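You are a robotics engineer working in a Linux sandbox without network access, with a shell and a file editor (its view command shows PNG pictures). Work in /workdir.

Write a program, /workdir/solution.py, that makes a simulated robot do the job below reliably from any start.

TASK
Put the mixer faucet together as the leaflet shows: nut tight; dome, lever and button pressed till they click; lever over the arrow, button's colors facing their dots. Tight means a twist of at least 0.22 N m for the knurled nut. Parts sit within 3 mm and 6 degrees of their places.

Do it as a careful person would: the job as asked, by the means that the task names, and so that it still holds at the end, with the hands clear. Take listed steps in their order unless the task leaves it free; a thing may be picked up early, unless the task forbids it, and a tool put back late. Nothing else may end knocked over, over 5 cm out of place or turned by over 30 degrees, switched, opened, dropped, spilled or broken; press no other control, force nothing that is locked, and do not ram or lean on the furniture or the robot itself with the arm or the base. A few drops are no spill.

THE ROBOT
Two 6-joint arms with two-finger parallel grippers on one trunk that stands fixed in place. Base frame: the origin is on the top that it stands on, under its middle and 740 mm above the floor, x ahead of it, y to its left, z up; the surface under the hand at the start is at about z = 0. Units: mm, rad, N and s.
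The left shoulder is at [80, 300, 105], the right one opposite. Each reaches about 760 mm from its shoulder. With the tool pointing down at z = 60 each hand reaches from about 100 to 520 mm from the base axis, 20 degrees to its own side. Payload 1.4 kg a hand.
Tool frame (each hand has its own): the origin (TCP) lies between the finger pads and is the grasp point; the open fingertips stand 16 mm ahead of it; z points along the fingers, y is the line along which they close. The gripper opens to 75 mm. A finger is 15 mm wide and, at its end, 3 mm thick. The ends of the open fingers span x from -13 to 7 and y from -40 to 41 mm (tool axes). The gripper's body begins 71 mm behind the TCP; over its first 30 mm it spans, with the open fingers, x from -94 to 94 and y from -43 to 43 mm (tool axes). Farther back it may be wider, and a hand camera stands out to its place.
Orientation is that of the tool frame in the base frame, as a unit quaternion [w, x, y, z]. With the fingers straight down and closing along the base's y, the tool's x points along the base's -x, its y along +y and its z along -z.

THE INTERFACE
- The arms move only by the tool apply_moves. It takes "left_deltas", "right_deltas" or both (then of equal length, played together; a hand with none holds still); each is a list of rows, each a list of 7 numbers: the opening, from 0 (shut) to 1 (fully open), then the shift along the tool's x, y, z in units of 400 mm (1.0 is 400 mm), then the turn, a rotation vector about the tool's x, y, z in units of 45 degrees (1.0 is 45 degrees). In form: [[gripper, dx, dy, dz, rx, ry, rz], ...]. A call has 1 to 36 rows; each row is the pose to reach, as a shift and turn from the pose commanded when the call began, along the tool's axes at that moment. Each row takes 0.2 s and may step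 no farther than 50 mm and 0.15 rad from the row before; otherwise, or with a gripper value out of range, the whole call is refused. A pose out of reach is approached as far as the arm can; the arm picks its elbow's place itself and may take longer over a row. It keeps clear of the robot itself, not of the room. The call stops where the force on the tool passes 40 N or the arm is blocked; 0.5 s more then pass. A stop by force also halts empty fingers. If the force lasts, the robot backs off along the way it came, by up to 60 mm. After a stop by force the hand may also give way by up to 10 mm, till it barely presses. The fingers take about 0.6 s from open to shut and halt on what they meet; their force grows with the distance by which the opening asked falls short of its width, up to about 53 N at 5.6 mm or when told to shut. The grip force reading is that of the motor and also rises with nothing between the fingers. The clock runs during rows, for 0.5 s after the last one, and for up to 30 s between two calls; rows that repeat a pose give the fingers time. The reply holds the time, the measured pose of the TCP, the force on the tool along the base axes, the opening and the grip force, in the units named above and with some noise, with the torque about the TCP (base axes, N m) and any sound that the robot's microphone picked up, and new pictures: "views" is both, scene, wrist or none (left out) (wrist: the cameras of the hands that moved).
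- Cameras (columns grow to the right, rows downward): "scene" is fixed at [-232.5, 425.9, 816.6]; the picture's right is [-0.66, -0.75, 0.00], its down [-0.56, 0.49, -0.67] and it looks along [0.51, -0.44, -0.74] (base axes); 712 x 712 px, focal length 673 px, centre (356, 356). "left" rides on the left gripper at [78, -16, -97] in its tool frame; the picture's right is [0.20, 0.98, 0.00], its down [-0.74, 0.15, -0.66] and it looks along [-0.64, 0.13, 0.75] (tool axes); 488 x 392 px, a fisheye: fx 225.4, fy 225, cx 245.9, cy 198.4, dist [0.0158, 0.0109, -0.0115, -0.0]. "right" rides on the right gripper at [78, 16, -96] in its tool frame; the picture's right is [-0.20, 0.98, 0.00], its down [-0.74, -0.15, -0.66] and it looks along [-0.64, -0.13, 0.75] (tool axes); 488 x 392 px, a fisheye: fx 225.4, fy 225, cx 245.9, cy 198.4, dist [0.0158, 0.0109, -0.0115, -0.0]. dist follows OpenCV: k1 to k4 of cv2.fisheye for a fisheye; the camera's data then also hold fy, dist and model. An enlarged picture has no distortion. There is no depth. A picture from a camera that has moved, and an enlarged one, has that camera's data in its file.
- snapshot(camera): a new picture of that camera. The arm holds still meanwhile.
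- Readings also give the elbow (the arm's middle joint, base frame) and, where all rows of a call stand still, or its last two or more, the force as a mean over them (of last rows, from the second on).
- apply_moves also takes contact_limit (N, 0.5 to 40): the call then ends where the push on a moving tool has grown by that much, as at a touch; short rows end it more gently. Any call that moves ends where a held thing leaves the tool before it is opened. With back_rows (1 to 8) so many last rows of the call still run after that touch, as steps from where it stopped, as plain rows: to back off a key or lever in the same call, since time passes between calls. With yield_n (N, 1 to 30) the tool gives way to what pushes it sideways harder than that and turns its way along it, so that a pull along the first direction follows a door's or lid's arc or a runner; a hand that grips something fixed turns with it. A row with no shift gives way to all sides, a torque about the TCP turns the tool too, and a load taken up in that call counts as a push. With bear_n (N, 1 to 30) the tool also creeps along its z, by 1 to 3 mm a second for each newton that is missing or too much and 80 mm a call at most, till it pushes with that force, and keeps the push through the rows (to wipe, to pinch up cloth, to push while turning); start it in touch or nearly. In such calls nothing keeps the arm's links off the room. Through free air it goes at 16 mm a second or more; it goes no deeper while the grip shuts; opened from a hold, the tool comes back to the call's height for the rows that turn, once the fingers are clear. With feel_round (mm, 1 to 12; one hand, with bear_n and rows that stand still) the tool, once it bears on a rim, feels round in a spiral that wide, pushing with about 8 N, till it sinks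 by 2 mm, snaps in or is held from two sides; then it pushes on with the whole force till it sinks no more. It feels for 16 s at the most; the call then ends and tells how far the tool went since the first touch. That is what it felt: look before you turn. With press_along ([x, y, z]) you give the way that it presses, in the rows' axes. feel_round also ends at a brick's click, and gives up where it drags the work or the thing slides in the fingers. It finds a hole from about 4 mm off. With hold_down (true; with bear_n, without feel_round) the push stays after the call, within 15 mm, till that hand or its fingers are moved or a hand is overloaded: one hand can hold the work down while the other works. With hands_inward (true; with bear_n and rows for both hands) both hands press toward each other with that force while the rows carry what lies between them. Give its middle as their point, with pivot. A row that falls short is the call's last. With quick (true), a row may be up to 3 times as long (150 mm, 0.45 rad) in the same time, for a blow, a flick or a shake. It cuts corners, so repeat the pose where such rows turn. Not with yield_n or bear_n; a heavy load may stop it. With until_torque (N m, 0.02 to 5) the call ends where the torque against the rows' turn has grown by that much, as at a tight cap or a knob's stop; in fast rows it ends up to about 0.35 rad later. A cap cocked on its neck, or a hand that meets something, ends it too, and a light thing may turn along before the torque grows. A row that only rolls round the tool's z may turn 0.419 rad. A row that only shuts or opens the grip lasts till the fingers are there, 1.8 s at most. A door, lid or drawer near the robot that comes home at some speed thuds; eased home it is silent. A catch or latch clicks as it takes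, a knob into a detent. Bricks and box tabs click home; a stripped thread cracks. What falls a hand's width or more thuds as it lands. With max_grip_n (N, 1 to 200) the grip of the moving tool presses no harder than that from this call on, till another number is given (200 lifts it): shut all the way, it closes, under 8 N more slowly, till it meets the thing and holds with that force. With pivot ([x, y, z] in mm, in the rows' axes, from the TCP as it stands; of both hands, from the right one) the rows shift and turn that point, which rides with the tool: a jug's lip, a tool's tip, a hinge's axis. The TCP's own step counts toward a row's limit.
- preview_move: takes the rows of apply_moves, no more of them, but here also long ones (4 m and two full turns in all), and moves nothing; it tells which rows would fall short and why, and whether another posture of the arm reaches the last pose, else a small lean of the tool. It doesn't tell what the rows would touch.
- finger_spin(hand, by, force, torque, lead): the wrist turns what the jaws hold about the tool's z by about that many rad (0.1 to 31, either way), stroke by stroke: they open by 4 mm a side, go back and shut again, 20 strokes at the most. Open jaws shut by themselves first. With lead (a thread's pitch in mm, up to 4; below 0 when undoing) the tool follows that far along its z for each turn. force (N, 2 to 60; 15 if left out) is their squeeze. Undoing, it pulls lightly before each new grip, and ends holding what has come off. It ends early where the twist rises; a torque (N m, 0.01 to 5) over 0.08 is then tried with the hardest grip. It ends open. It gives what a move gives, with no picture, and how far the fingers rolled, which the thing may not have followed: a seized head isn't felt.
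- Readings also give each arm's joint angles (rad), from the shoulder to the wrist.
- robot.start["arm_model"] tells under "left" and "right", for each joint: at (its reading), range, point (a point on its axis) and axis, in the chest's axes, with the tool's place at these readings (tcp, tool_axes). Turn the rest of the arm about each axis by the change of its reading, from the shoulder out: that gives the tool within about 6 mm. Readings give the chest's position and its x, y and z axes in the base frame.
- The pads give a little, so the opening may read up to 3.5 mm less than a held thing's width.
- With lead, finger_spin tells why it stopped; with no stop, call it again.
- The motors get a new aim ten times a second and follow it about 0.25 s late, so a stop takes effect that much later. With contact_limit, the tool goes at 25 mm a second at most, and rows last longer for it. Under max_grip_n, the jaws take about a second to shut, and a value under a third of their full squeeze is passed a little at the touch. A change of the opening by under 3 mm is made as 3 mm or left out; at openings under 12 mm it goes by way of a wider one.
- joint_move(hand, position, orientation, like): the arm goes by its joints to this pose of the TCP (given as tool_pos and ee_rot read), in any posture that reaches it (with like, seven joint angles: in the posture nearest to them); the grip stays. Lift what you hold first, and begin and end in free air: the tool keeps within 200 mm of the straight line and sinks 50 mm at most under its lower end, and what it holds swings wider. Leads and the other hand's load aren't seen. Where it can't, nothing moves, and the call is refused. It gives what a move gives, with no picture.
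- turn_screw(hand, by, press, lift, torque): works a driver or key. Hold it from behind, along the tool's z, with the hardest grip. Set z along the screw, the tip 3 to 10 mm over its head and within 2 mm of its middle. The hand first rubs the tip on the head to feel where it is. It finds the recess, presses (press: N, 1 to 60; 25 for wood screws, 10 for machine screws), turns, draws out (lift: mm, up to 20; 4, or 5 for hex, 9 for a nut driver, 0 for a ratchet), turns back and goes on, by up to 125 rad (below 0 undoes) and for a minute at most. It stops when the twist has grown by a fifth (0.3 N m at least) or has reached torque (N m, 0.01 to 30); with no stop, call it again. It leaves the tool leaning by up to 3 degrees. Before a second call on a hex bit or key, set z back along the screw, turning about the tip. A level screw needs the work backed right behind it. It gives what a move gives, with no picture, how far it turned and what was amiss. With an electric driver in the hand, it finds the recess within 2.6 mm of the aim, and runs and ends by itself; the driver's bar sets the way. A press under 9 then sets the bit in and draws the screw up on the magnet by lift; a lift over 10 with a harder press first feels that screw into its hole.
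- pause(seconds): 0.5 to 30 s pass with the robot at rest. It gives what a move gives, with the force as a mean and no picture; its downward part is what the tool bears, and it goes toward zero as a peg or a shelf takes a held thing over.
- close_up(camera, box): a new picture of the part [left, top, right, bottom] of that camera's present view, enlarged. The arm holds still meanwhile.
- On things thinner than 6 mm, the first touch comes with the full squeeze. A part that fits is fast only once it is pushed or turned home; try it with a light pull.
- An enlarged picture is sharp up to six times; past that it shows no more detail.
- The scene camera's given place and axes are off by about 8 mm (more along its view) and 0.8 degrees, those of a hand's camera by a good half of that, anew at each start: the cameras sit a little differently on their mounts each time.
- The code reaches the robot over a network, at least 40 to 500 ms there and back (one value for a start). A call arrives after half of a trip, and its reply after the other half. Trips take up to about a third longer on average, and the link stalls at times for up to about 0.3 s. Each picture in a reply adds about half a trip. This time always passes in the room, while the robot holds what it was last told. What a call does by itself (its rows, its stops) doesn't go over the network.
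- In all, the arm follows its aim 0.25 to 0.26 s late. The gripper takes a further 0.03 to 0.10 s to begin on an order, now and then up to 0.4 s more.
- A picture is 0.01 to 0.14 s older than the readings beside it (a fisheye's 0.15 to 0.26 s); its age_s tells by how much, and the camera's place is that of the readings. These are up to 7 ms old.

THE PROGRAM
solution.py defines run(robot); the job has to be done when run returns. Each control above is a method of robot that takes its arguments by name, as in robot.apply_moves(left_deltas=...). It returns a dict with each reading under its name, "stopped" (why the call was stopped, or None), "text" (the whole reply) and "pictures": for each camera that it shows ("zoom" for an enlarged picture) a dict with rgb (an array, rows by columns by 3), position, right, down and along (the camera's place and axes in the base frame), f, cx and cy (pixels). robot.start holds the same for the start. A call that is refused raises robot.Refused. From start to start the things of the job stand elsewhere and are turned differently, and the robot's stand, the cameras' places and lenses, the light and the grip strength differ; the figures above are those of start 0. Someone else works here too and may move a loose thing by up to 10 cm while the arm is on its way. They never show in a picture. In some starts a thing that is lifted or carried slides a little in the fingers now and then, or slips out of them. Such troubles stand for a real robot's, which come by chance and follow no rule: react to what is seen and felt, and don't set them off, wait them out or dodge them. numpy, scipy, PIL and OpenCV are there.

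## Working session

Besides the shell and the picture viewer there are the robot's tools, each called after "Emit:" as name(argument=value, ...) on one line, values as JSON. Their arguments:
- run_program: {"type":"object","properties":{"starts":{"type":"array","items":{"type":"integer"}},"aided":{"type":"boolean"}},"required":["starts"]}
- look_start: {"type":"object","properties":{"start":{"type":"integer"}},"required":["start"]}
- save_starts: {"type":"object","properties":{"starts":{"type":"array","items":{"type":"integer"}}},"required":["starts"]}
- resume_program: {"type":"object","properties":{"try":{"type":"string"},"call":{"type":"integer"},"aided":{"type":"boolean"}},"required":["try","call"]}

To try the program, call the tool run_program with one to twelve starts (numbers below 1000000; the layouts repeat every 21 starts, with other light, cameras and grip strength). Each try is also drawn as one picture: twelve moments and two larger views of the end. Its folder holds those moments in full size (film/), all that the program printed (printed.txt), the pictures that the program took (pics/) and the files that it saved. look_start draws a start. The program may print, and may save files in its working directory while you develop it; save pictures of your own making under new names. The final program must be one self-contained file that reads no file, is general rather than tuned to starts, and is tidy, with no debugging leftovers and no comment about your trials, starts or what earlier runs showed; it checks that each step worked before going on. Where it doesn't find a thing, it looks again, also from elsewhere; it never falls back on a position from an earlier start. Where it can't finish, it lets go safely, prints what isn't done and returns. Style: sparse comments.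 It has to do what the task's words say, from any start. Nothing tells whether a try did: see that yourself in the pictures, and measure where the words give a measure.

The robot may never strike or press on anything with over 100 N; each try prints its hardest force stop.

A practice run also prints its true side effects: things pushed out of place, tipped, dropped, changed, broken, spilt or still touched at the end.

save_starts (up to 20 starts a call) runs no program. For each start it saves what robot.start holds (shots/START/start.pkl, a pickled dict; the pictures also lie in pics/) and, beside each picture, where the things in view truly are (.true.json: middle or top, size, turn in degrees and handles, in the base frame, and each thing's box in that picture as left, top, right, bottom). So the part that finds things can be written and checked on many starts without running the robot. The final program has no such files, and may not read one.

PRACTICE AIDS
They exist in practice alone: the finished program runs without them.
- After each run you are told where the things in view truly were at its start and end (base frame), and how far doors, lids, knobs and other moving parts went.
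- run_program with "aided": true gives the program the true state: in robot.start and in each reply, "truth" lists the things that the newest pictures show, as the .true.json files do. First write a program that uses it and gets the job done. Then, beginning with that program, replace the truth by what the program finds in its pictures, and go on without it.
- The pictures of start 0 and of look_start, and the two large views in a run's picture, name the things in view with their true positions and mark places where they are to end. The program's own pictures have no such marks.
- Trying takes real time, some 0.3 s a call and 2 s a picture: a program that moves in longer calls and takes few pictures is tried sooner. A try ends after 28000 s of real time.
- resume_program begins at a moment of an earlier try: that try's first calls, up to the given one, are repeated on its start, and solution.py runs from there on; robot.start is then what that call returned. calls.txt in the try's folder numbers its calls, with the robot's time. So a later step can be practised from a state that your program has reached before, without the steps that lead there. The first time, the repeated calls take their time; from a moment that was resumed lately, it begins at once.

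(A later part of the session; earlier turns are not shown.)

```bash
cd /workdir; sed -n 290,560p src/f_job.py; cat dev/harness.py dev/full.py dev/d1.py dev/build.py; cat log.sh brief.sh
```

```text
        print(part.name, arm.name, round(self.cell.cost, 1), "spare", part.opening - part.width, "h", at(grasp, [0, 0, 16])[2].round(), pp(goal), "lean", np.degrees(np.arcsin(-grasp[2, 0])).round())
        if not arm.load:
            self.take(arm, part, grasp)
            self.withdraw(arm)
        self.travel(arm, arm.motors_for(raised(goal, above if self.on_faucet(goal) else LIFT) @ inv(arm.hold)))
        if self.check_hold(arm) > 8:
            return
        if self.on_faucet(goal):
            checkpoint(self, "hover " + part.name)
            self.insert(arm, goal)
        else:
            fallen = part.fallen
            self.set_down(arm, goal)
            if fallen:
                part.lose()

    def drag(self, ring):
        """Slides a ring out of a tight place with the shut fingers in its hole, and gives whether it did."""
        path = self.cell.way_out(ring)
        if path is None:
            return False
        low, high = np.percentile(ring.points()[:, 2], [0, 100])
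        azimuth, lean = np.reshape(np.meshgrid(rad(range(0, 360, 15)), rad([8, 15, 22, 29])), (2, -1))
        tips = inv(ring.pose) @ shift(*ring.middle()[:2], 0) @ fingertips(azimuth, lean, -5, max(high - 7, low + 0.3))
        width, ring.width, ring.opening = ring.width, 0, 0
        try:
            choice = self.cell.choose(ring, path[[0, -1]], tips, abs(lean - rad(20)))
            if choice:
                arm, grasp = choice
                self.take(arm, ring, grasp)
                arm.creep(path @ grasp)
                arm.unload().lose()
        finally:
            ring.width = width
        return bool(choice)

    def set_down(self, arm, goal):
        arm.descend(goal @ inv(arm.hold), arm.hold[:3, 3], 1.5)
        self.release(arm)

    def insert(self, arm, goal):
        part = arm.load
        mouth, above = vector(0, 0, part.entry), part.entry - goal[2, 3]
        arm.descend(raised(goal, above + 12) @ inv(arm.hold), arm.hold[:3, 3], 1.5)
        off = at(self.sight_block(arm), mouth) - at(self.block.pose, mouth)
        print("  trim", off)
        goal = shift(*off) @ goal
        self.check_hold(arm)
        miss = arm.descend(raised(goal, above + 3) @ inv(arm.hold), arm.hold[:3, 3], 0.5)
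        print("  settle", miss, pp(arm.carried))
        self.sounds.clear()
        self.slide(arm, goal, 2.5 if part.shape is BUTTON else 4)
        self.release(arm)

    def slide(self, arm, goal, slack):
        """Lowers the held part to the goal, wiggling it where it catches farther above than slack."""
        step, depth = 6.0, goal[2, 3]
        while arm.carried[2, 3] > depth + 2:
            before, lead = arm.carried[2, 3], arm.lead
            aim = max(before - step, depth - 1)
            arm.creep(at_height(goal, np.linspace(before, aim, 4)[1:]) @ inv(arm.hold))
            print("    slide", round(aim, 1), pp(arm.carried), arm.force)
            if arm.carried[2, 3] < before - 0.4 * (before - aim):
                step = min(step + 3, 15)
            elif arm.carried[2, 3] < depth + slack:
                break
            else:
                arm.lead, step = lead, 6.0
                self.wiggle(arm, goal)

    def wiggle(self, arm, goal):
        """Rubs the held part to and fro in a star under a light push, till it sinks."""
        top, lag, bias = arm.carried[2, 3], 5.0, np.zeros(2)
        for k in range(32):
            here = (arm.carried - goal)[:2, 3]
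            spot = min(2 + 0.15 * k, 5) * np.array([np.cos(2.7 * k), np.sin(2.7 * k)])
            way = unit(spot - here)
            aims = np.linspace(here + 0.7 * lag * way, spot + lag * way, 4) + bias
            rocking = np.linspace(0, (-1) ** k * min(0.02 + 0.005 * k, 0.14), 4) * (arm.load.shape in (CARTRIDGE, LEVER))
            arm.trace(shift(*aims.T, 0) @ at_height(goal, top) @ turn(0, 0, rocking) @ inv(arm.hold), 2 + k / 16)
            print("    wiggle", k, spot, round(lag, 1), bias, pp(arm.carried), arm.force)
            if arm.carried[2, 3] < max(top - 2.5, goal[2, 3] + 2):
                return
            short = spot - (arm.carried - goal)[:2, 3]
            lag, bias = np.clip(lag + 0.6 * short @ way, 1, 14), np.clip(bias + 0.3 * short, -6, 6)
        raise Trouble(f"the {arm.load.name} does not go on")

    def press(self, part):
        """Pushes on the part's top with the fingertips, ever harder, and gives whether it has clicked."""
        azimuth, lean = np.reshape(np.meshgrid(rad(range(0, 360, 10)), rad(range(6, 42, 7))), (2, -1))
        tips = fingertips(azimuth, lean, 2.5, part.shape.middle[2] + part.shape.half[2])
        choice = self.cell.choose(part, part.pose[None], raised(tips, 3), ((lean - rad(13)) / rad(15)) ** 2)
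        if not choice:
            raise Trouble(f"no hand can press the {part.name}")
        arm, T = choice[0], part.pose @ raised(choice[1], -3)
        arm.opening, heard = part.span, len(self.sounds)
        self.travel(arm, arm.motors_for(raised(T, 35)))
        T = shift(*(at(self.sight_block(arm), T[:3, 3]) - at(self.block.pose, T[:3, 3]))[:2], 0) @ T
        arm.descend(raised(T, 2.5), [6, 0, 16], 0.6)
        for force in range(3, 52 if not self.clicked() else 16 if part.shape is BUTTON else 28, 4):
            stop = arm.trace(T, force)
            print("  push", force, at(arm.tool, [6, 0, 16]), np.degrees(rotvec(arm.tool @ inv(T))), arm.force, arm.width)
            if stop or len(self.sounds) > heard or arm.force[2] > 32:
                break
        arm.trace(T)
        arm.rise(35)
        part.loose = not self.clicked()
        return not part.loose

    def clicked(self):
        return self.sounds[-1:] not in ([], ["pop"])

    def swivel(self, part):
        """Turns a part on the faucet toward the arrow."""
        for angle in -self.askew(part) * np.array([1, 0.5, 0.25]):
            choice = self.cell.choose(part, part.pose @ turn(0, 0, np.linspace(0, angle, 7)), *grasps(part))
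            if choice:
                break
        else:
            raise Trouble(f"no hand can turn the {part.name}")
        arm, grasp = choice
        self.take(arm, part, raised(grasp, -1.5 * (part.shape is BUTTON)))
        arc = about(self.block.pose[:3, 3], turn(0, 0, np.linspace(0, angle, 12))) @ arm.tool
        arm.creep(arc)
        arm.creep(arc[-1])
        self.release(arm)
        part.leeway = min(part.leeway + rad(0.4), rad(4.5))

    def strokes(self, nut):
        """The arm and the longest clockwise sweep of its tool round the nut."""
        sweeps = []
        for arm, lean in itertools.product(self.arms, rad([15, 22, 29])):
            azimuths = arm.azimuth(nut.pose[:3, 3]) + rad(np.arange(80, -81, -8))
            tools = shift(*self.block.pose[:2, 3], 0) @ fingertips(azimuths, lean, 8 * lean - 6.5, nut.pose[2, 3] + 5)
            motors = arm.motors_for(raised(tools[:, None], np.array([-6, 10, 50])))
            free = room(motors).min(1) > 0.08
            free[free] = self.cell.gaps(arm, motors[free, 1:], 75, nut).min((1, 2)) > 3
            sweeps += [(arm, tools[list(run)]) for ok, run in itertools.groupby(range(len(free)), lambda i: free[i]) if ok]
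        arm, sweep = max(sweeps + [(None, [])], key=lambda option: len(option[1]))
        if len(sweep) < 6:
            raise Trouble("no hand can turn the nut")
        return arm, sweep

    def tighten(self, nut):
        """Screws the nut down, stroke by stroke, till a fresh grip turns it no farther."""
        arm, sweep = self.strokes(nut)
        arm.opening, tight = 75, False
        self.travel(arm, arm.motors_for(raised(sweep[0], 50)))
        for _ in range(4 + 200 // (len(sweep) - 1)):
            arm.descend(sweep[0], [0, 0, 12], 1.5)
            arm.grip(0, max_grip_n=19)
            if abs(arm.width - nut.width) > 4:
                raise Trouble("the fingers missed the nut")
            start = heading(arm.tool)
            stop = arm.trace(between(sweep[0], sweep[5], angle=0.025) if tight else sweep[1:], 3, until_torque=TWIST)
            turned = (start - heading(arm.tool) + 0.3) % (2 * np.pi) - 0.3
            print("  stroke", np.degrees(turned).round(1), stop, arm.reply[arm.name + "_wrist_torque"], arm.width)
            arm.grip(75)
            if stop and "torque" not in stop:
                raise Trouble(f"the {arm.name} hand stopped: {stop}")
            if stop and tight:
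                nut.loose = False
                return self.withdraw(arm)
            tight = bool(stop)
            sweep = raised(sweep, -PITCH * turned / (2 * np.pi))
            arm.trace(sweep[int(max(turned, 0) / rad(8))::-1])
        raise Trouble("the nut does not get tight")

    # ---- the whole

    def advance(self, part):
        """Takes the next step toward a part's being mounted, and gives whether it is."""
        for arm in self.arms:
            self.withdraw(arm)
        part.loose |= part.snaps and self.sounds[-1:] == ["pop"]
        if part.pose is None:
            self.find(part)
        held = any(arm.load for arm in self.arms)
        if held or not self.on_faucet(part.pose):
            if held or part.keyed or not self.drag(part):
                self.move_part(part)
            return False
        if not self.inspect(part):
            if part not in self.done:
                part.lose()
            raise Trouble(f"the {part.name} is not seen on the faucet")
        seated = part in self.done or self.seated(part, part.pose)
        if part.shape is NUT and part.pose[2, 3] < part.seat + part.drop + 4 and (part.loose or not seated):
            self.tighten(part)
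        elif not seated:
            self.move_part(part)
        elif part.keyed and part.shape is not CARTRIDGE and abs(self.askew(part)) > part.leeway + rad(5) * part.loose:
            self.swivel(part)
        elif not part.loose:
            return True
        elif not self.press(part):
            print(f"The {part.name} does not click.")
            self.move_part(part)
        return False

    def mount(self, part):
        self.sounds.clear()
        for _ in range(14):
            try:
                if self.advance(part):
                    return
            except Trouble as trouble:
                print(f"{part.name}: {trouble}")
        raise Trouble(f"the {part.name} is not in its place")

    def assemble(self):
        self.find_block()
        self.calibrate()
        checkpoint(self, "calibrated")
        for part in self.parts:
            self.find(part)
        checkpoint(self, "found")
        for part in self.parts:
            self.mount(part)
            self.done.append(part)
            if part.shape is SPOUT:  # from now on, fingers on its collar would also grip the nut
                part.grip_x, part.width, part.opening, part.grips = OUTLET, 25, 40, {88: 0, 94: 0.6}
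            checkpoint(self, "done " + part.name)
        for part in self.parts:
            if part.shape in (SPOUT, LEVER):
                self.mount(part)

    def retire(self):
        """Sets down whatever a hand still holds and parks both arms."""
        for arm in self.arms:
            with contextlib.suppress(Trouble):
                self.withdraw(arm)
                self.put_aside(arm)
        for arm in self.arms:
            with contextlib.suppress(Trouble):
                self.move(arm, arm.parking())

    def put_aside(self, arm):
        if not arm.load:
            return
        spots = np.concatenate([self.cell.free_spots(arm.load, attitude) for attitude in (arm.load.rests[0], pose(arm.load.pose[:3, :3], 0))])
        spins = turn(0, 0, rad([0] if arm.load.keyed else range(0, 360, 20)))
        spots = raised((spots[:, None] @ spins)[:, :, None], np.array([0, 4, 8])).reshape(-1, 4, 4)
        cost = self.cell.effort(arm, arm.load, spots, inv(arm.hold)[None])[:, 0] + spots[:, 2, 3]
        if np.isfinite(cost).any():
            self.travel(arm, arm.motors_for(raised(spots[cost.argmin()], LIFT) @ inv(arm.hold)))
            self.set_down(arm, spots[cost.argmin()])


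def run(robot):
    job = Job(robot)
    try:
        job.assemble()
        print("The faucet is assembled.")
    except (Trouble, Missing) as trouble:
        print(f"Stopped: {trouble}. Not mounted:", ", ".join(p.name for p in job.parts if p not in job.done) or "none")
    job.retire()
"""dev only: checkpoints, truth, pictures"""
import pickle, glob, os, time, sys, io, resource
import sol
from sol import *
np.set_printoptions(precision=2,suppress=True,linewidth=190)
ST=int(os.getcwd().split('start')[-1].split('_')[0]) if 'start' in os.getcwd() else -1
class Proxy:
    def __init__(s,robot): s.r=robot; s.start=robot.start; s.Refused=robot.Refused; s.n=0; s.t=robot.start['time_s']; s.t0=time.time(); s.truth=robot.start.get('truth'); s.pics=0; s.nt=0; s.wait=0
    def __getattr__(s,k):
        f=getattr(s.r,k)
        def g(**kw):
            t=time.time(); r=f(**kw); s.wait+=time.time()-t; s.n+=1; s.t=r.get('time_s',s.t); s.last=r; s.nt=s.n if 'time_s' in r else s.nt
            if r.get('pictures'): s.pics+=1
            if r.get('truth'): s.truth=r['truth']
            if k in ('apply_moves','finger_spin','pause'):
                ex=[l for l in r['text'].split('\n') if not l.startswith(('time_s','left_','right_','chest','stops so far')) and 'joints allow' not in l]
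                if ex: print('   [%d]'%s.n,' | '.join(ex)[:300])
            return r
        return g
class P(pickle.Pickler):
    def persistent_id(s,o):
        if isinstance(o,Proxy): return 'robot'
        if isinstance(o,Shape):
            for k,v in vars(sol).items():
                if v is o: return k
            for i,v in enumerate(TRAYS):
                if v is o: return 'TRAYS%d'%i
def unp(path,robot):
    class U(pickle.Unpickler):
        def persistent_load(s,k): return robot if k=='robot' else TRAYS[int(k[5:])] if k.startswith('TRAYS') else getattr(sol,k)
    return U(open(path,'rb')).load()
def save(job,label=''):
    r=job.robot; print(f'== CKPT call {r.nt} t={r.t} real={time.time()-r.t0:.0f} wait={r.wait:.0f} pics={r.pics} rss={resource.getrusage(0).ru_maxrss>>10} {label}')
    P(open(f'ck_{r.t:.1f}.pkl','wb')).dump((r.n,job))
def restore(robot):
    if robot.t==0: return None
    f=sorted(glob.glob(f'/workdir/runs/*_start{ST}/ck_{robot.t:.1f}.pkl'))[-1]; robot.n,job=unp(f,robot); print('restored',f)
    for p,q in zip(job.parts,kit()):
        for k,v in vars(q).items():
            if k!='pose' and (k not in STATE or not hasattr(p,k)): setattr(p,k,v)
    if not hasattr(job,'sounds'):
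        job.sounds=[]
        for a in job.arms: a.sounds=job.sounds
    for p in job.done:
        if p.shape is SPOUT: p.grip_x,p.width,p.opening,p.grips=OUTLET,25,40,{88:0,94:.6}
    return job
STATE=()
NAMES={'foot ring':'foot ring','lower glide ring':'glide ring','upper glide ring':'glide ring','spout':'swivel spout','cartridge':'valve cartridge','nut':'knurled nut','dome':'dome cover','lever':'faucet lever','button':'hot and cold button'}
def all_truth(st):
    import json
    T={}
    for s in range(st%21,42,21):
        for f in glob.glob(f'/workdir/shots/{s}/pics/*.true.json'):
            for t in json.load(open(f))['things']: T[(t['name'],tuple(t['centre']))]=t
        if T: break
    return list(T.values())
def seed(cell,truth):
    b=np.array([t for t in truth if t['name']=='faucet block'][0]['centre'])*[1,1,0]; used=[]
    for p in cell.parts:
        c=[t for t in truth if t['name']==NAMES[p.name] and t not in used]
        if not c: print('no truth',p.name); continue
        t=c[0]; used.append(t); R=turn(0,0,rad(t['yaw']+90))@turn(0,-rad(t['tilt']),0)
        if p.shape is SPOUT and t['tilt']==80: R=pose(Rotation.from_matrix([[0,.16,.99],[-.96,-.26,.04],[.26,-.95,.16]]).as_matrix(),0)
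        p.pose=shift(*(t['centre']-b))@R@shift(*-p.shape.middle)
    cell.trays=[Thing('tray',TRAYS[int(t['size'][2]<50)],shift(*(t['centre']-b)[:2],0)@turn(0,0,rad(t['yaw']+90))) for t in truth if t['name']=='parts tray' and t['size'][0]>200]
    cell.ground=FLOOR
def pp(T): return f"{T[:3,3]} yaw {np.degrees(heading(T)):.1f} tilt {np.degrees(tilt(T)):.1f}"
def draw(v,items,z=2):
    im=cv2.resize(v.rgb,None,fx=z,fy=z,interpolation=cv2.INTER_CUBIC)
    for shape,T in items:
        for u in v.pixel(at(T,shape.edges(at(inv(T),v.eye))[0])):
            if abs(u).max()<3000: cv2.circle(im,tuple(np.round((u+.5)*z-.5).astype(int).tolist()),2,(0,255,0),-1)
    return im
def pack(v): return dict(rgb=v.rgb,f=v.f,cx=v.centre[0]+.5,cy=v.centre[1]+.5,camera=v.camera,free=v.free>0)
def unpack(d):
    v=View(d,d['camera']); v.free=d['free'].astype(np.float32); return v
class Fake:
    def __init__(s,st): s.start=pickle.load(open(f'/workdir/shots/{st}/start.pkl','rb'))
def offline(st):
    st%=21
    job=Job(Fake(st)); T=all_truth(st); seed(job.cell,T); b=[t for t in T if t['name']=='faucet block'][0]['centre']
    for a in job.arms: a.stand=shift(-b[0],-b[1],0); a.motors=a.aim=a.parking()
    return job
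def note(label,part,view,T,score):
    n=len(glob.glob('v_*.jpg')); print(f'  {label} #{n} {part.name}: {pp(T)} score {score:.2f}')
    cv2.imwrite(f'v_{n:03}_{label}.jpg',draw(view,[(part.shape,T)])[...,::-1]); pickle.dump((label,part.name,pack(view),T,score),open(f'v_{n:03}.pkl','wb'))
sol.note=note; sol.pp=pp
if ST>=0: sys.stdout=open('log.txt','w',buffering=1)
STATE=('last_seen','loose','opening','failed_grasps','leeway')
View.__getstate__=lambda s:{k:({} if k=='edge_maps' else v) for k,v in vars(s).items()}
def note_trays(job):
    c=Cell(job.arms)
    try: seed(c,all_truth(ST))
    except Exception: pass
    for t in job.cell.trays: print('  tray',pp(t.pose),[pp(u.pose) for u in c.trays if u.shape is t.shape][:1])
    pickle.dump([(pack(v),None) for v in job.views],open('tiles.pkl','wb'))
def checkpoint(job,label):
    if label=='found':
        c=Cell(job.arms)
        try:
            seed(c,all_truth(ST))
            for p in job.parts:
                q=min([q for q in c.parts if q.shape is p.shape and q.pose is not None],key=lambda q:norm(q.middle()-p.middle()))
                print(f'  err {p.name:17}',p.middle()-q.middle(),'yaw',np.degrees(wrap(heading(p.pose)-heading(q.pose))).round()*p.keyed,'tilt',np.degrees(tilt(p.pose)).round(),np.degrees(tilt(q.pose)).round())
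        except Exception as e: print('no truth',e)
    if label.startswith('done') and job.robot.truth: print('  truth',[(t['name'][-8:],t['centre'],t['yaw'],t['tilt']) for t in job.robot.truth if t['name'] in (NAMES[job.done[-1].name],'faucet block')])
    save(job,label)
sol.note_trays=note_trays; sol.checkpoint=checkpoint
from harness import *
def run(robot):
    robot=Proxy(robot); job=restore(robot)
    if not job: sol.run(robot); print('END',robot.t,time.time()-robot.t0); return
    job.block=job.cell.block; job.views=getattr(job,'views',[])
    try:
        for p in job.parts:
            if p.pose is None and p.last_seen is None: job.find(p)
        for p in job.parts[len(job.done):]:
            job.mount(p); job.done.append(p); checkpoint(job,'done '+p.name)
            if p.shape is SPOUT: p.grip_x,p.width,p.opening,p.grips=OUTLET,25,40,{88:0,94:.6}
        for p in job.parts:
            if p.shape in (SPOUT,LEVER): job.mount(p)
        print('The faucet is assembled.')
    except (Trouble,Missing) as e: print('Stopped',e)
    job.retire()
"""drop test"""
from harness import *
import traceback
ORDER={26:[7,4,8,2,5,6,0,1,7,4,8,5],31:[4,8,7,5,6,2,0,4,8,7,3,6],35:[8,2,5,7,4,6,0,8,2,5,7,4],40:[2,7,4,8,6,5,1,0,2,7,4,8],29:[5,6,0,7,8,4,2,5,6,7,8,4]}
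def load(robot):
    for f in sorted(glob.glob(f'/workdir/runs/03[69]_start{ST}/ck_*.pkl'),key=lambda f:float(f.split('ck_')[1][:-4])):
        n,job=unp(f,robot)
        if all(p.pose is not None for p in job.parts): break
    for p,q in zip(job.parts,kit()):
        for k,v in vars(q).items():
            if k!='pose': setattr(p,k,v)
    for a in job.arms: a.read(robot.start); a.slacken()
    job.block=job.cell.block
    for a in job.arms: job.move(a,a.parking())
    return job
def recover(job,part):
    """as mount, till the part is in a hand on its way to the faucet"""
    for k in range(10):
        try:
            for a in job.arms: job.withdraw(a)
            if part.pose is None: job.find(part); print('FOUND',part.name,pp(part.pose),[(t['centre'],t['yaw'],t['tilt']) for t in job.robot.truth or [] if t['name']==NAMES[part.name]])
            if part.fallen or any(a.load for a in job.arms): t=time.time(); job.move_part(part); continue
            if not part.keyed and job.drag(part): continue
            plan=job.cell.plan(part,*job.targets(part))
            if not plan: print('NO PLAN'); part.lose(); continue
            arm,grasp,goal=plan
            job.take(arm,part,grasp); job.withdraw(arm); return arm,k
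        except Trouble as e: print('TROUBLE',part.name,e)
    return None,k
def run(robot):
    robot=Proxy(robot); job=load(robot); dice=np.random.default_rng(ST); t0=time.time(); dead=set()
    for i in ORDER[ST]:
        if time.time()-t0>1500: break
        if i in dead: continue
        part=job.parts[i]; t=time.time()
        try:
            arm,k=recover(job,part)
            if not arm: print('RESULT',part.name,'cannot take'); dead.add(i); continue
            arm.trace(arm.tool@turn(0,dice.normal()*.15,0))
            print('DROP',part.name,pp(arm.carried)); arm.unload().lose(); arm.grip(arm.width+6); arm.grip(0); t=time.time()
            arm,k=recover(job,part)
            print('RESULT',part.name,'ok' if arm else 'FAILED',k,round(time.time()-t))
            if arm: job.put_aside(arm)
            else: dead.add(i); job.retire()
        except Missing as e: print('RESULT',part.name,'MISSING',round(time.time()-t)); dead.add(i)
        except Exception: traceback.print_exc(file=sys.stdout); job.retire()
import glob
open('/workdir/dev/sol.py','w').write(''.join(open(f).read() for f in sorted(glob.glob('/workdir/src/[a-z]_*.py'))).rstrip()+'\n')
cut -c1-${2:-150} /workdir/runs/$1/log.txt
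#!/bin/bash
# brief.sh run [from] : log without the detail lines
grep -v "^    slide\|^    wiggle\|^  push\|^   slip\|^   moved\|^  pre \|^  grasp\|^  settle\|^  hand\|^  trim\|^  find\|^  tray\|^  err\|^  stroke\|^  truth" /workdir/runs/$1/log.txt | cut -c1-${2:-140}
```

```bash
cd /workdir; cat dev/w19.py dev/w17.py dev/w8.py dev/ed.py; grep -n "RESULT\|TROUBLE\|DROP\|FOUND" runs/041_start31/log.txt | cut -c1-200
```

```text
from harness import *
B=BUTTON
FL=about(B.middle,turn(np.pi,0,0))
import collections
R=collections.defaultdict(list)
def bevel(v,T):
    eye=at(inv(T),v.eye); a=np.arctan2(eye[1],eye[0])+np.linspace(-1,1,25)
    z=np.arange(8.5,12,.1)
    c=v.sample(v.smooth,v.pixel(at(T,vector(7.55*np.cos(a)[:,None],7.55*np.sin(a)[:,None],z))))
    g=np.median(norm(c[:,4:]-c[:,:-4],axis=-1),0)
    return g
for f in sorted(glob.glob('/workdir/runs/03[369]*/v_*.pkl')+glob.glob('/workdir/runs/041*/v_*.pkl')):
    d=pickle.load(open(f,'rb'))
    if d[1]!='button' or d[4]<.65 or d[0]=='seat' or d[3][2,3]>150 and d[0]=='pre': continue
    v=unpack(d[2]); T=d[3]; U=T@FL if T[2,2]<0 else T
    down='041_start26' in f and int(f[-7:-4])>104
    if '041_start35' in f: down=int(f[-7:-4])>2
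    if tilt(U)>.5: continue
    U,s=refine([v],B,U,[.03,.03,.1,1.5,1.5,1.5],(1.5,.8))
    g=bevel(v,U); el=np.degrees(np.arcsin(unit(v.eye-T[:3,3])[2])).round()
    P,t=circle(7.55,11.4,step=.5); e=at(inv(U),v.eye); k=P[:,:2]@unit(e[:2])>3.5
    w=v.find_edges(at(U,P[k]),t[k]@U[:3,:3].T,max(.3*v.zoom(U[:3,3]),1.5))[2].mean()
    R[down,d[0]].append((g.max(),g[22:29].max(),w))
    if down or w>.4: print(f[14:-4],d[0],down,round(s,2),el,round(v.zoom(U[:3,3]),1),g[::2].round().astype(int),round(w,2))
for k,r in R.items(): r=np.array(r); print(k,len(r),r.mean(0),r.min(0),r.max(0))
"""identify on all stored find views, for the part sought"""
from harness import *
import io,contextlib
for f in sorted(glob.glob('/workdir/runs/03[69]*/v_*.pkl')):
    d=pickle.load(open(f,'rb'))
    if d[0]!='find': continue
    name=d[1]
    st=int(f.split('start')[1].split('/')[0]); job=offline(st); part=[p for p in job.parts if p.name==name][0]; truth=part.pose
    for p in job.parts[job.parts.index(part):]: p.pose=None
    v=unpack(d[2]); job.look_at=lambda *a:v; res=[]
    sol.note=lambda l,p,v,T,s:res.append((T,round(float(s),2)))
    o=io.StringIO()
    with contextlib.redirect_stdout(o): ok=job.identify(part,d[3][:3,3])
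    print(f[14:-4],name[:10],round(float(d[4]),2),'->',ok,[(s,int(norm((T-d[3])[:3,3])),int(np.degrees(tilt(T)))) for T,s in res],'clear',part.clear,flush=True)
from harness import *
out=[]
for f in sys.argv[1:]:
    d=pickle.load(open('/workdir/runs/'+f+'.pkl','rb')); v=unpack(d[2]); p=[p for p in kit() if p.name==d[1]][0]; T=d[3]
    T,s=fit([v],p.shape,T,[.05]*3+[2]*3); print(f,round(s,2),round(d[4],2),pp(T))
    uv=v.pixel(at(T,p.shape.skin)); c=uv.mean(0); r=np.ptp(uv,axis=0).max()*.65; z=500/(2*r)
    M=np.array([[z,0,250-z*c[0]],[0,z,250-z*c[1]]]); im=cv2.warpAffine(v.rgb,M,(500,500),flags=cv2.INTER_CUBIC); im2=im.copy()
    for u in v.pixel(at(T,p.shape.edges(at(inv(T),v.eye))[0])): cv2.circle(im2,tuple(np.round(M@[*u,1]).astype(int).tolist()),1,(0,255,0),-1)
    out.append(np.vstack([im,im2]))
cv2.imwrite('/tmp/m.jpg',np.hstack(out)[...,::-1])
def sub(f,a,b,n=1):
    f='/workdir/'+f; s=open(f).read(); assert a in s,(f,a); open(f,'w').write(s.replace(a,b) if n==0 else s.replace(a,b,n))
def cut(f,a,b,new):
    f='/workdir/'+f; s=open(f).read(); i=s.index(a); j=s.index(b,i+1) if b else len(s); open(f,'w').write(s[:i]+new+s[j:])
5:DROP cartridge [  61.45 -197.61   84.1 ] yaw -4.2 tilt 3.0
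8:FOUND cartridge [  73.85 -189.2     4.54] yaw -2.9 tilt 0.6 [([387.0, -302.0, 42.0], -95.0, 0)]
13:RESULT cartridge ok 0 31
21:DROP button [ -21.58 -187.02   82.46] yaw 93.4 tilt 2.3
24:FOUND button [ -18.65 -187.99    3.84] yaw 93.9 tilt 0.1 [([296.0, -301.0, 11.0], 4.0, 0)]
32:RESULT button ok 0 32
37:DROP lever [-104.53 -298.9    81.91] yaw 112.9 tilt 11.8
40:FOUND lever [-153.84 -355.39   29.17] yaw 113.4 tilt 177.8 [([175.0, -501.0, 14.0], -157.0, 178)]
45:TROUBLE lever the right hand does not get down
58:TROUBLE lever the right hand does not get down
63:TROUBLE lever the right hand does not get down
68:TROUBLE lever the right hand does not get down
73:TROUBLE lever the right hand does not get down
78:TROUBLE lever the right hand does not get down
83:TROUBLE lever the right hand does not get down
88:TROUBLE lever the right hand does not get down
93:TROUBLE lever the right hand does not get down
94:RESULT lever FAILED 9 539
99:DROP nut [   3.23 -267.     83.1 ] yaw -107.9 tilt 6.6
102:FOUND nut [   0.23 -241.64    3.52] yaw -90.0 tilt 0.8 [([316.0, -354.0, 18.0], -87.0, 0)]
107:RESULT nut ok 0 28
112:DROP dome [   4.11 -359.45   84.7 ] yaw -86.3 tilt 5.9
115:FOUND dome [   0.65 -362.35    3.73] yaw -107.6 tilt 0.5 [([316.0, -474.0, 13.0], -48.0, 0)]
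120:RESULT dome ok 0 28
125:DROP spout [-49.92 200.62  81.8 ] yaw 155.0 tilt 36.9
129:FOUND spout [-53.51 199.3   17.  ] yaw 155.7 tilt 32.3 [([333.0, 56.0, 31.0], 65.0, 32)]
134:RESULT spout ok 0 37
135:TROUBLE foot ring no hand can move the foot ring
144:FOUND foot ring [ 2.73  1.19 43.36] yaw 167.5 tilt 28.3 [([137.0, 199.0, 6.0], -52.0, 0)]
184:TROUBLE cartridge the fingers missed the cartridge
215:RESULT cartridge MISSING 477
219:FOUND button [-124.17  180.64    1.95] yaw 81.1 tilt 0.6 [([192.0, 67.0, 7.0], -9.0, 0)]
223:FOUND button [-122.36  182.16    1.78] yaw 81.4 tilt 0.7 [([192.0, 67.0, 7.0], -9.0, 0)]
227:FOUND button [-122.7   182.27    2.38] yaw 82.6 tilt 2.0 [([192.0, 67.0, 7.0], -9.0, 0)]
231:FOUND button [-123.81  181.85    2.32] yaw 82.0 tilt 1.2 [([192.0, 67.0, 7.0], -9.0, 0)]
235:FOUND button [-122.18  179.32   -0.85] yaw 80.7 tilt 1.1 [([192.0, 67.0, 7.0], -9.0, 0)]
239:FOUND button [-122.55  181.3     1.7 ] yaw 81.4 tilt 0.5 [([192.0, 67.0, 7.0], -9.0, 0)]
243:FOUND button [-123.88  180.62    1.57] yaw 81.2 tilt 0.7 [([192.0, 67.0, 7.0], -9.0, 0)]
247:FOUND button [-123.51  178.66   -0.67] yaw 81.2 tilt 0.6 [([192.0, 67.0, 7.0], -9.0, 0)]
251:FOUND button [-122.52  181.22    1.62] yaw 81.7 tilt 0.4 [([192.0, 67.0, 7.0], -9.0, 0)]
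253:RESULT button cannot take
```

```bash
cd /workdir; sed -n 37,66p runs/041_start31/log.txt | cut -c1-220; sed -n 135,217p runs/041_start31/log.txt | cut -c1-170
```

```text
DROP lever [-104.53 -298.9    81.91] yaw 112.9 tilt 11.8
   weigh 0.75 [0.76] [-0.13  0.01  0.24] [ 0.07 -0.05 -0.02]
  find #17 lever: [-153.84 -355.39   29.17] yaw 113.4 tilt 177.8 score 0.80
FOUND lever [-153.84 -355.39   29.17] yaw 113.4 tilt 177.8 [([175.0, -501.0, 14.0], -157.0, 178)]
lever right 4.8 spare 15 h 12.0 [-125.      0.     25.27] yaw 20.2 tilt 109.0 lean 24.0
  pre #18 lever: [-154.81 -351.9    25.29] yaw 112.9 tilt 178.8 score 0.66
  pre #19 lever: [-155.28 -353.87   26.82] yaw 113.3 tilt 177.8 score 0.63
  pre #20 lever: [-155.93 -352.94   24.81] yaw 112.7 tilt 176.6 score 0.70
TROUBLE lever the right hand does not get down
lever right 5.0 spare 15 h 12.0 [-125.     -0.     25.11] yaw 99.9 tilt 109.0 lean 24.0
  pre #21 lever: [-153.68 -354.     22.81] yaw 112.3 tilt 174.6 score 0.74
  pre #22 lever: [-152.15 -353.72   22.22] yaw 111.7 tilt 176.4 score 0.72
  pre #23 lever: [-152.36 -353.99   21.64] yaw 110.9 tilt 174.7 score 0.66
  grasp miss [ 0.09 -0.93  0.77] width 33.1 [2.7 1.7 9.1]
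   weigh 0.71 [0.88] [ 0.08 -0.01 -6.67] [10.81  0.48 -0.8 ]
  hand #24 lever: [-133.19   -4.45   93.81] yaw 98.1 tilt 115.1 score 0.88
   moved in hand [-4.23 -3.92 -5.36] [ 5.11 -0.55  2.66]
lever right 6.1 spare 15 h 17.0 [-152.36 -353.99   21.64] yaw 110.9 tilt 174.7 lean 19.0
   weigh 0.62 [0.62] [0.04 1.44 5.69] [-10.21  -3.6    3.61]
  hand #25 lever: [-150.45 -355.46   93.72] yaw 110.7 tilt 176.5 score 0.62
   moved in hand [-1.39  0.64 -0.04] [ 2.15  0.51 -0.03]
TROUBLE lever the right hand does not get down
lever right 6.0 spare 15 h 17.0 [-152.36 -353.99   21.64] yaw 110.9 tilt 174.7 lean 18.0
   weigh 0.62 [0.69] [0.8  0.57 1.44] [ 0.68 -1.97  0.45]
  hand #26 lever: [-154.57 -353.11   86.11] yaw 109.9 tilt 175.3 score 0.69
   moved in hand [ 0.16 -0.3   0.85] [ 0.83 -1.95  0.79]
TROUBLE lever the right hand does not get down
lever right 5.7 spare 15 h 16.0 [-152.36 -353.99   21.64] yaw 110.9 tilt 174.7 lean 16.0
   weigh 0.63 [0.65] [ 0.18 -0.14 -0.79] [ 0.1  -0.78  0.38]
  hand #27 lever: [-155.27 -353.4    86.01] yaw 111.7 tilt 174.9 score 0.63
TROUBLE foot ring no hand can move the foot ring
   weigh 0.52 [0.52] [ 0.03  0.73 -0.81] [ 0.41 -0.51 27.87]
  find #54 foot ring: [-34.47 377.11   3.29] yaw -80.2 tilt 3.0 score 0.57
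   weigh 0.37 [0.41, 0.51] [-2.   -3.8  10.01] [-17.73 -19.68  -2.63]
  seat #55 foot ring: [ 2.73  1.19 43.36] yaw 167.5 tilt 28.3 score 0.51
   weigh 0.32 [0.38, 0.3] [-1.89  0.66  9.48] [-5.56 -1.42 -0.17]
  seat #56 foot ring: [ 1.58 -1.39 42.47] yaw 166.0 tilt 6.4 score 0.38
   weigh 0.32 [0.37, 0.37] [-0.37 -5.58  2.07] [-18.79 -18.82  -3.1 ]
  seat #57 foot ring: [-0.03 -0.43 32.27] yaw 166.1 tilt 2.0 score 0.32
FOUND foot ring [ 2.73  1.19 43.36] yaw 167.5 tilt 28.3 [([137.0, 199.0, 6.0], -52.0, 0)]
Traceback (most recent call last):
  File "/workdir/dev/d1.py", line 37, in run
    arm,k=recover(job,part)
          ~~~~~~~^^^^^^^^^^
  File "/workdir/dev/d1.py", line 22, in recover
    if part.fallen or any(a.load for a in job.arms): t=time.time(); job.move_part(part); continue
                                                                    ~~~~~~~~~~~~~^^^^^^
  File "/workdir/dev/sol.py", line 1542, in move_part
    plan = self.cell.plan(part, targets, penalties, above)
  File "/workdir/dev/sol.py", line 1149, in plan
    cost, *plan = self.cheapest(part, targets, penalties, above, stops)
                  ~~~~~~~~~~~~~^^^^^^^^^^^^^^^^^^^^^^^^^^^^^^^^^^^^^^^^
  File "/workdir/dev/sol.py", line 1197, in cheapest
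    if refusals < 60 and not self.arms[a].allows(places[p, t] @ grips[g])]
                             ~~~~~~~~~~~~~~~~~~~^^^^^^^^^^^^^^^^^^^^^^^^^
  File "/workdir/dev/sol.py", line 867, in allows
    text = self.robot.preview_move(**self.rows(np.r_[way, aims[room(aims) > 0]]))["text"]
                                     ~~~~~~~~~^^^^^^^^^^^^^^^^^^^^^^^^^^^^^^^^^^
  File "/workdir/dev/sol.py", line 857, in rows
    rows = np.c_[np.full(len(steps), min(self.opening / 75, 1.0)), steps[:, :3, 3] / 400, rotvec(steps) / (np.pi / 4)]
                                                                                          ~~~~~~^^^^^^^
  File "/workdir/dev/sol.py", line 61, in rotvec
    return Rotation.from_matrix(T[..., :3, :3].reshape(-1, 3, 3)).as_rotvec().reshape(T.shape[:-2] + (3,))
           ~~~~~~~~~~~~~~~~~~~~^^^^^^^^^^^^^^^^^^^^^^^^^^^^^^^^^^
  File "scipy/spatial/transform/_rotation.pyx", line 1159, in scipy.spatial.transform._rotation.Rotation.from_matrix
numpy.linalg.LinAlgError: SVD did not converge
cartridge left 7.7 spare 15 h 15.0 [-109.95  105.3     0.75] yaw 40.0 tilt 0.2 lean 36.0
   weigh 0.72 [0.69] [0.51 0.08 0.13] [-0.14 -0.58  0.12]
  hand #58 spout: [-94.68 106.75  76.96] yaw 40.2 tilt 3.0 score 0.72
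   moved in hand [-0.26  0.12  0.38] [ 0.24  0.3  -0.38]
  pre #59 cartridge: [-110.99  106.74   -1.91] yaw 38.1 tilt 5.0 score 0.55
  pre #60 cartridge: [-107.29  110.34    2.91] yaw 39.9 tilt 11.5 score 0.85
  pre #61 cartridge: [-107.79  110.38    0.96] yaw 38.9 tilt 6.2 score 0.84
  grasp miss [ 0.56  0.01 -1.51] width 6.8 [-0.9 -0.8  2.3]
TROUBLE cartridge the fingers missed the cartridge
   weigh 0.29 [0.24, 0.3] [-20.64  -1.42  17.39] [ 3.9  31.42 32.53]
  seat #62 cartridge: [ 0.13 -0.01 85.4 ] yaw 21.3 tilt 1.9 score 0.29
   weigh 0.29 [0.2, 0.27] [-19.51  -0.27  17.89] [ -3.81  28.83 -11.79]
  seat #63 cartridge: [ 0.71  0.06 84.97] yaw 21.0 tilt 2.0 score 0.29
   weigh 0.27 [0.25, 0.23] [-1.34  2.16  1.51] [ 1.58 -2.24  4.4 ]
  seat #64 cartridge: [ 0.36  0.27 85.47] yaw 21.7 tilt 2.6 score 0.27
  tray [  5.77 287.25   0.17] yaw 0.6 tilt 0.1 ['[  5. 285.   0.] yaw 0.0 tilt 0.0']
  tray [   9.39 -283.63    0.8 ] yaw -4.9 tilt 0.2 ['[  10. -285.    0.] yaw -4.0 tilt 0.0']
   weigh 0.28 [0.2, 0.26] [ -3.95 -14.31   9.26] [-20.23  13.1   10.38]
  seat #65 cartridge: [-0.15 -0.75 83.06] yaw 16.4 tilt 1.4 score 0.28
   weigh 0.25 [0.24, 0.26] [1.1  0.29 2.04] [  3.03  -0.43 -22.  ]
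  seat #66 cartridge: [-0.85  0.79 84.78] yaw 23.1 tilt 2.5 score 0.25
   weigh 0.26 [0.26, 0.23] [ 0.06 -2.84  1.86] [-0.55 -0.83  2.88]
  seat #67 cartridge: [ 0.44  0.05 83.29] yaw 17.2 tilt 0.8 score 0.26
  tray [  5.81 285.63  -0.38] yaw 0.8 tilt 0.0 ['[  5. 285.   0.] yaw 0.0 tilt 0.0']
  tray [  10.23 -285.1     0.32] yaw -4.8 tilt 0.1 ['[  10. -285.    0.] yaw -4.0 tilt 0.0']
   weigh 0.23 [0.23, 0.31] [-18.7   -5.47  15.33] [-3.43 30.64 13.55]
  seat #68 cartridge: [-14.59 -11.8  101.95] yaw 37.8 tilt 30.5 score 0.31
   weigh 0.25 [0.2, 0.26] [1.2  1.99 2.76] [ 4.34 -3.87 57.78]
  seat #69 cartridge: [-1.31  0.32 83.43] yaw 24.1 tilt 1.5 score 0.25
   weigh 0.23 [0.26, 0.23] [ 1.92 -0.28  2.79] [ 1.17 -4.59 -2.14]
  seat #70 cartridge: [-1.11  0.38 82.99] yaw 24.2 tilt 1.5 score 0.23
  tray [  4.73 288.22  -0.01] yaw 1.4 tilt 0.1 ['[  5. 285.   0.] yaw 0.0 tilt 0.0']
  tray [  10.24 -286.67    1.23] yaw -4.4 tilt 0.2 ['[  10. -285.    0.] yaw -4.0 tilt 0.0']
   weigh 0.24 [0.2, 0.26] [-14.32  -9.    12.07] [-18.18  21.11 -18.34]
  seat #71 cartridge: [ 1.45 -0.44 86.24] yaw 20.7 tilt 4.0 score 0.24
   weigh 0.25 [0.21, 0.26] [2.57 1.36 3.81] [  5.51  -7.52 -20.08]
  seat #72 cartridge: [-0.68 -0.24 82.96] yaw 24.1 tilt 1.2 score 0.25
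   weigh 0.22 [0.18, 0.23] [-3.34 -4.46  5.64] [-11.68  11.66  -6.61]
  seat #73 cartridge: [-0.93 -0.1  82.79] yaw 25.2 tilt 1.7 score 0.22
RESULT cartridge MISSING 477
NO PLAN
   weigh 0.86 [0.86] [-1.11 -0.57 -1.32] [-0.49  1.04 -0.12]
```

```bash
cd /workdir; grep -n "FOUND lever\|find #.* lever" runs/041_start*/log.txt | cut -c1-190
```

```text
runs/041_start26/log.txt:8:  find #3 lever: [  -2.61 -346.3     2.62] yaw 21.6 tilt 0.7 score 0.81
runs/041_start26/log.txt:9:FOUND lever [  -2.61 -346.3     2.62] yaw 21.6 tilt 0.7 [([278.0, -371.0, 19.0], -69.0, 0)]
runs/041_start26/log.txt:126:  find #62 lever: [-134.69   -3.52   34.15] yaw 32.2 tilt 171.1 score 0.70
runs/041_start26/log.txt:127:FOUND lever [-134.69   -3.52   34.15] yaw 32.2 tilt 171.1 [([152.0, -38.0, 10.0], -55.0, 14)]
runs/041_start26/log.txt:132:  find #64 lever: [-130.89   -1.21    3.68] yaw 34.7 tilt 14.2 score 0.84
runs/041_start26/log.txt:133:FOUND lever [-130.89   -1.21    3.68] yaw 34.7 tilt 14.2 [([152.0, -38.0, 10.0], -55.0, 14)]
runs/041_start29/log.txt:53:  find #28 lever: [ -30.63 -320.08    2.76] yaw 93.3 tilt 1.0 score 0.82
runs/041_start29/log.txt:54:FOUND lever [ -30.63 -320.08    2.76] yaw 93.3 tilt 1.0 [([286.0, -271.0, 19.0], 4.0, 0)]
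runs/041_start31/log.txt:39:  find #17 lever: [-153.84 -355.39   29.17] yaw 113.4 tilt 177.8 score 0.80
runs/041_start31/log.txt:40:FOUND lever [-153.84 -355.39   29.17] yaw 113.4 tilt 177.8 [([175.0, -501.0, 14.0], -157.0, 178)]
runs/041_start35/log.txt:155:  find #47 lever: [-168.17 -208.81    3.25] yaw -50.2 tilt 14.2 score 0.79
runs/041_start35/log.txt:156:FOUND lever [-168.17 -208.81    3.25] yaw -50.2 tilt 14.2 [([122.0, -91.0, 9.0], -140.0, 14)]
runs/041_start35/log.txt:159:  find #48 lever: [-168.37 -209.61    3.54] yaw -50.3 tilt 14.4 score 0.82
runs/041_start35/log.txt:160:FOUND lever [-168.37 -209.61    3.54] yaw -50.3 tilt 14.4 [([122.0, -91.0, 9.0], -140.0, 14)]
runs/041_start35/log.txt:163:  find #49 lever: [-168.61 -208.13    3.14] yaw -50.1 tilt 14.2 score 0.80
runs/041_start35/log.txt:164:FOUND lever [-168.61 -208.13    3.14] yaw -50.1 tilt 14.2 [([122.0, -91.0, 9.0], -140.0, 14)]
runs/041_start35/log.txt:167:  find #50 lever: [-169.17 -208.45    3.41] yaw -48.8 tilt 14.2 score 0.75
runs/041_start35/log.txt:168:FOUND lever [-169.17 -208.45    3.41] yaw -48.8 tilt 14.2 [([122.0, -91.0, 9.0], -140.0, 14)]
runs/041_start35/log.txt:171:  find #51 lever: [-166.18 -208.66    4.75] yaw -49.8 tilt 14.4 score 0.82
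runs/041_start35/log.txt:172:FOUND lever [-166.18 -208.66    4.75] yaw -49.8 tilt 14.4 [([122.0, -91.0, 9.0], -140.0, 14)]
runs/041_start35/log.txt:175:  find #52 lever: [-168.52 -209.38    2.97] yaw -50.4 tilt 14.2 score 0.84
runs/041_start35/log.txt:176:FOUND lever [-168.52 -209.38    2.97] yaw -50.4 tilt 14.2 [([122.0, -91.0, 9.0], -140.0, 14)]
runs/041_start35/log.txt:179:  find #53 lever: [-166.43 -209.34    3.72] yaw -49.8 tilt 14.7 score 0.79
runs/041_start35/log.txt:180:FOUND lever [-166.43 -209.34    3.72] yaw -49.8 tilt 14.7 [([122.0, -91.0, 9.0], -140.0, 14)]
runs/041_start35/log.txt:183:  find #54 lever: [-168.66 -208.37    3.45] yaw -50.0 tilt 14.2 score 0.77
runs/041_start35/log.txt:184:FOUND lever [-168.66 -208.37    3.45] yaw -50.0 tilt 14.2 [([122.0, -91.0, 9.0], -140.0, 14)]
runs/041_start35/log.txt:187:  find #55 lever: [-168.76 -208.04    3.03] yaw -50.2 tilt 14.1 score 0.75
runs/041_start35/log.txt:188:FOUND lever [-168.76 -208.04    3.03] yaw -50.2 tilt 14.1 [([122.0, -91.0, 9.0], -140.0, 14)]
runs/041_start40/log.txt:21:  find #10 lever: [ -39.04 -303.74   34.33] yaw 110.7 tilt 177.1 score 0.73
runs/041_start40/log.txt:22:FOUND lever [ -39.04 -303.74   34.33] yaw 110.7 tilt 177.1 [([289.0, -453.0, 19.0], 20.0, 0)]
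runs/041_start40/log.txt:37:  find #18 lever: [ -37.34 -308.78    2.42] yaw 110.4 tilt 0.2 score 0.86
runs/041_start40/log.txt:38:FOUND lever [ -37.34 -308.78    2.42] yaw 110.4 tilt 0.2 [([291.0, -455.0, 19.0], 20.0, 0)]
```

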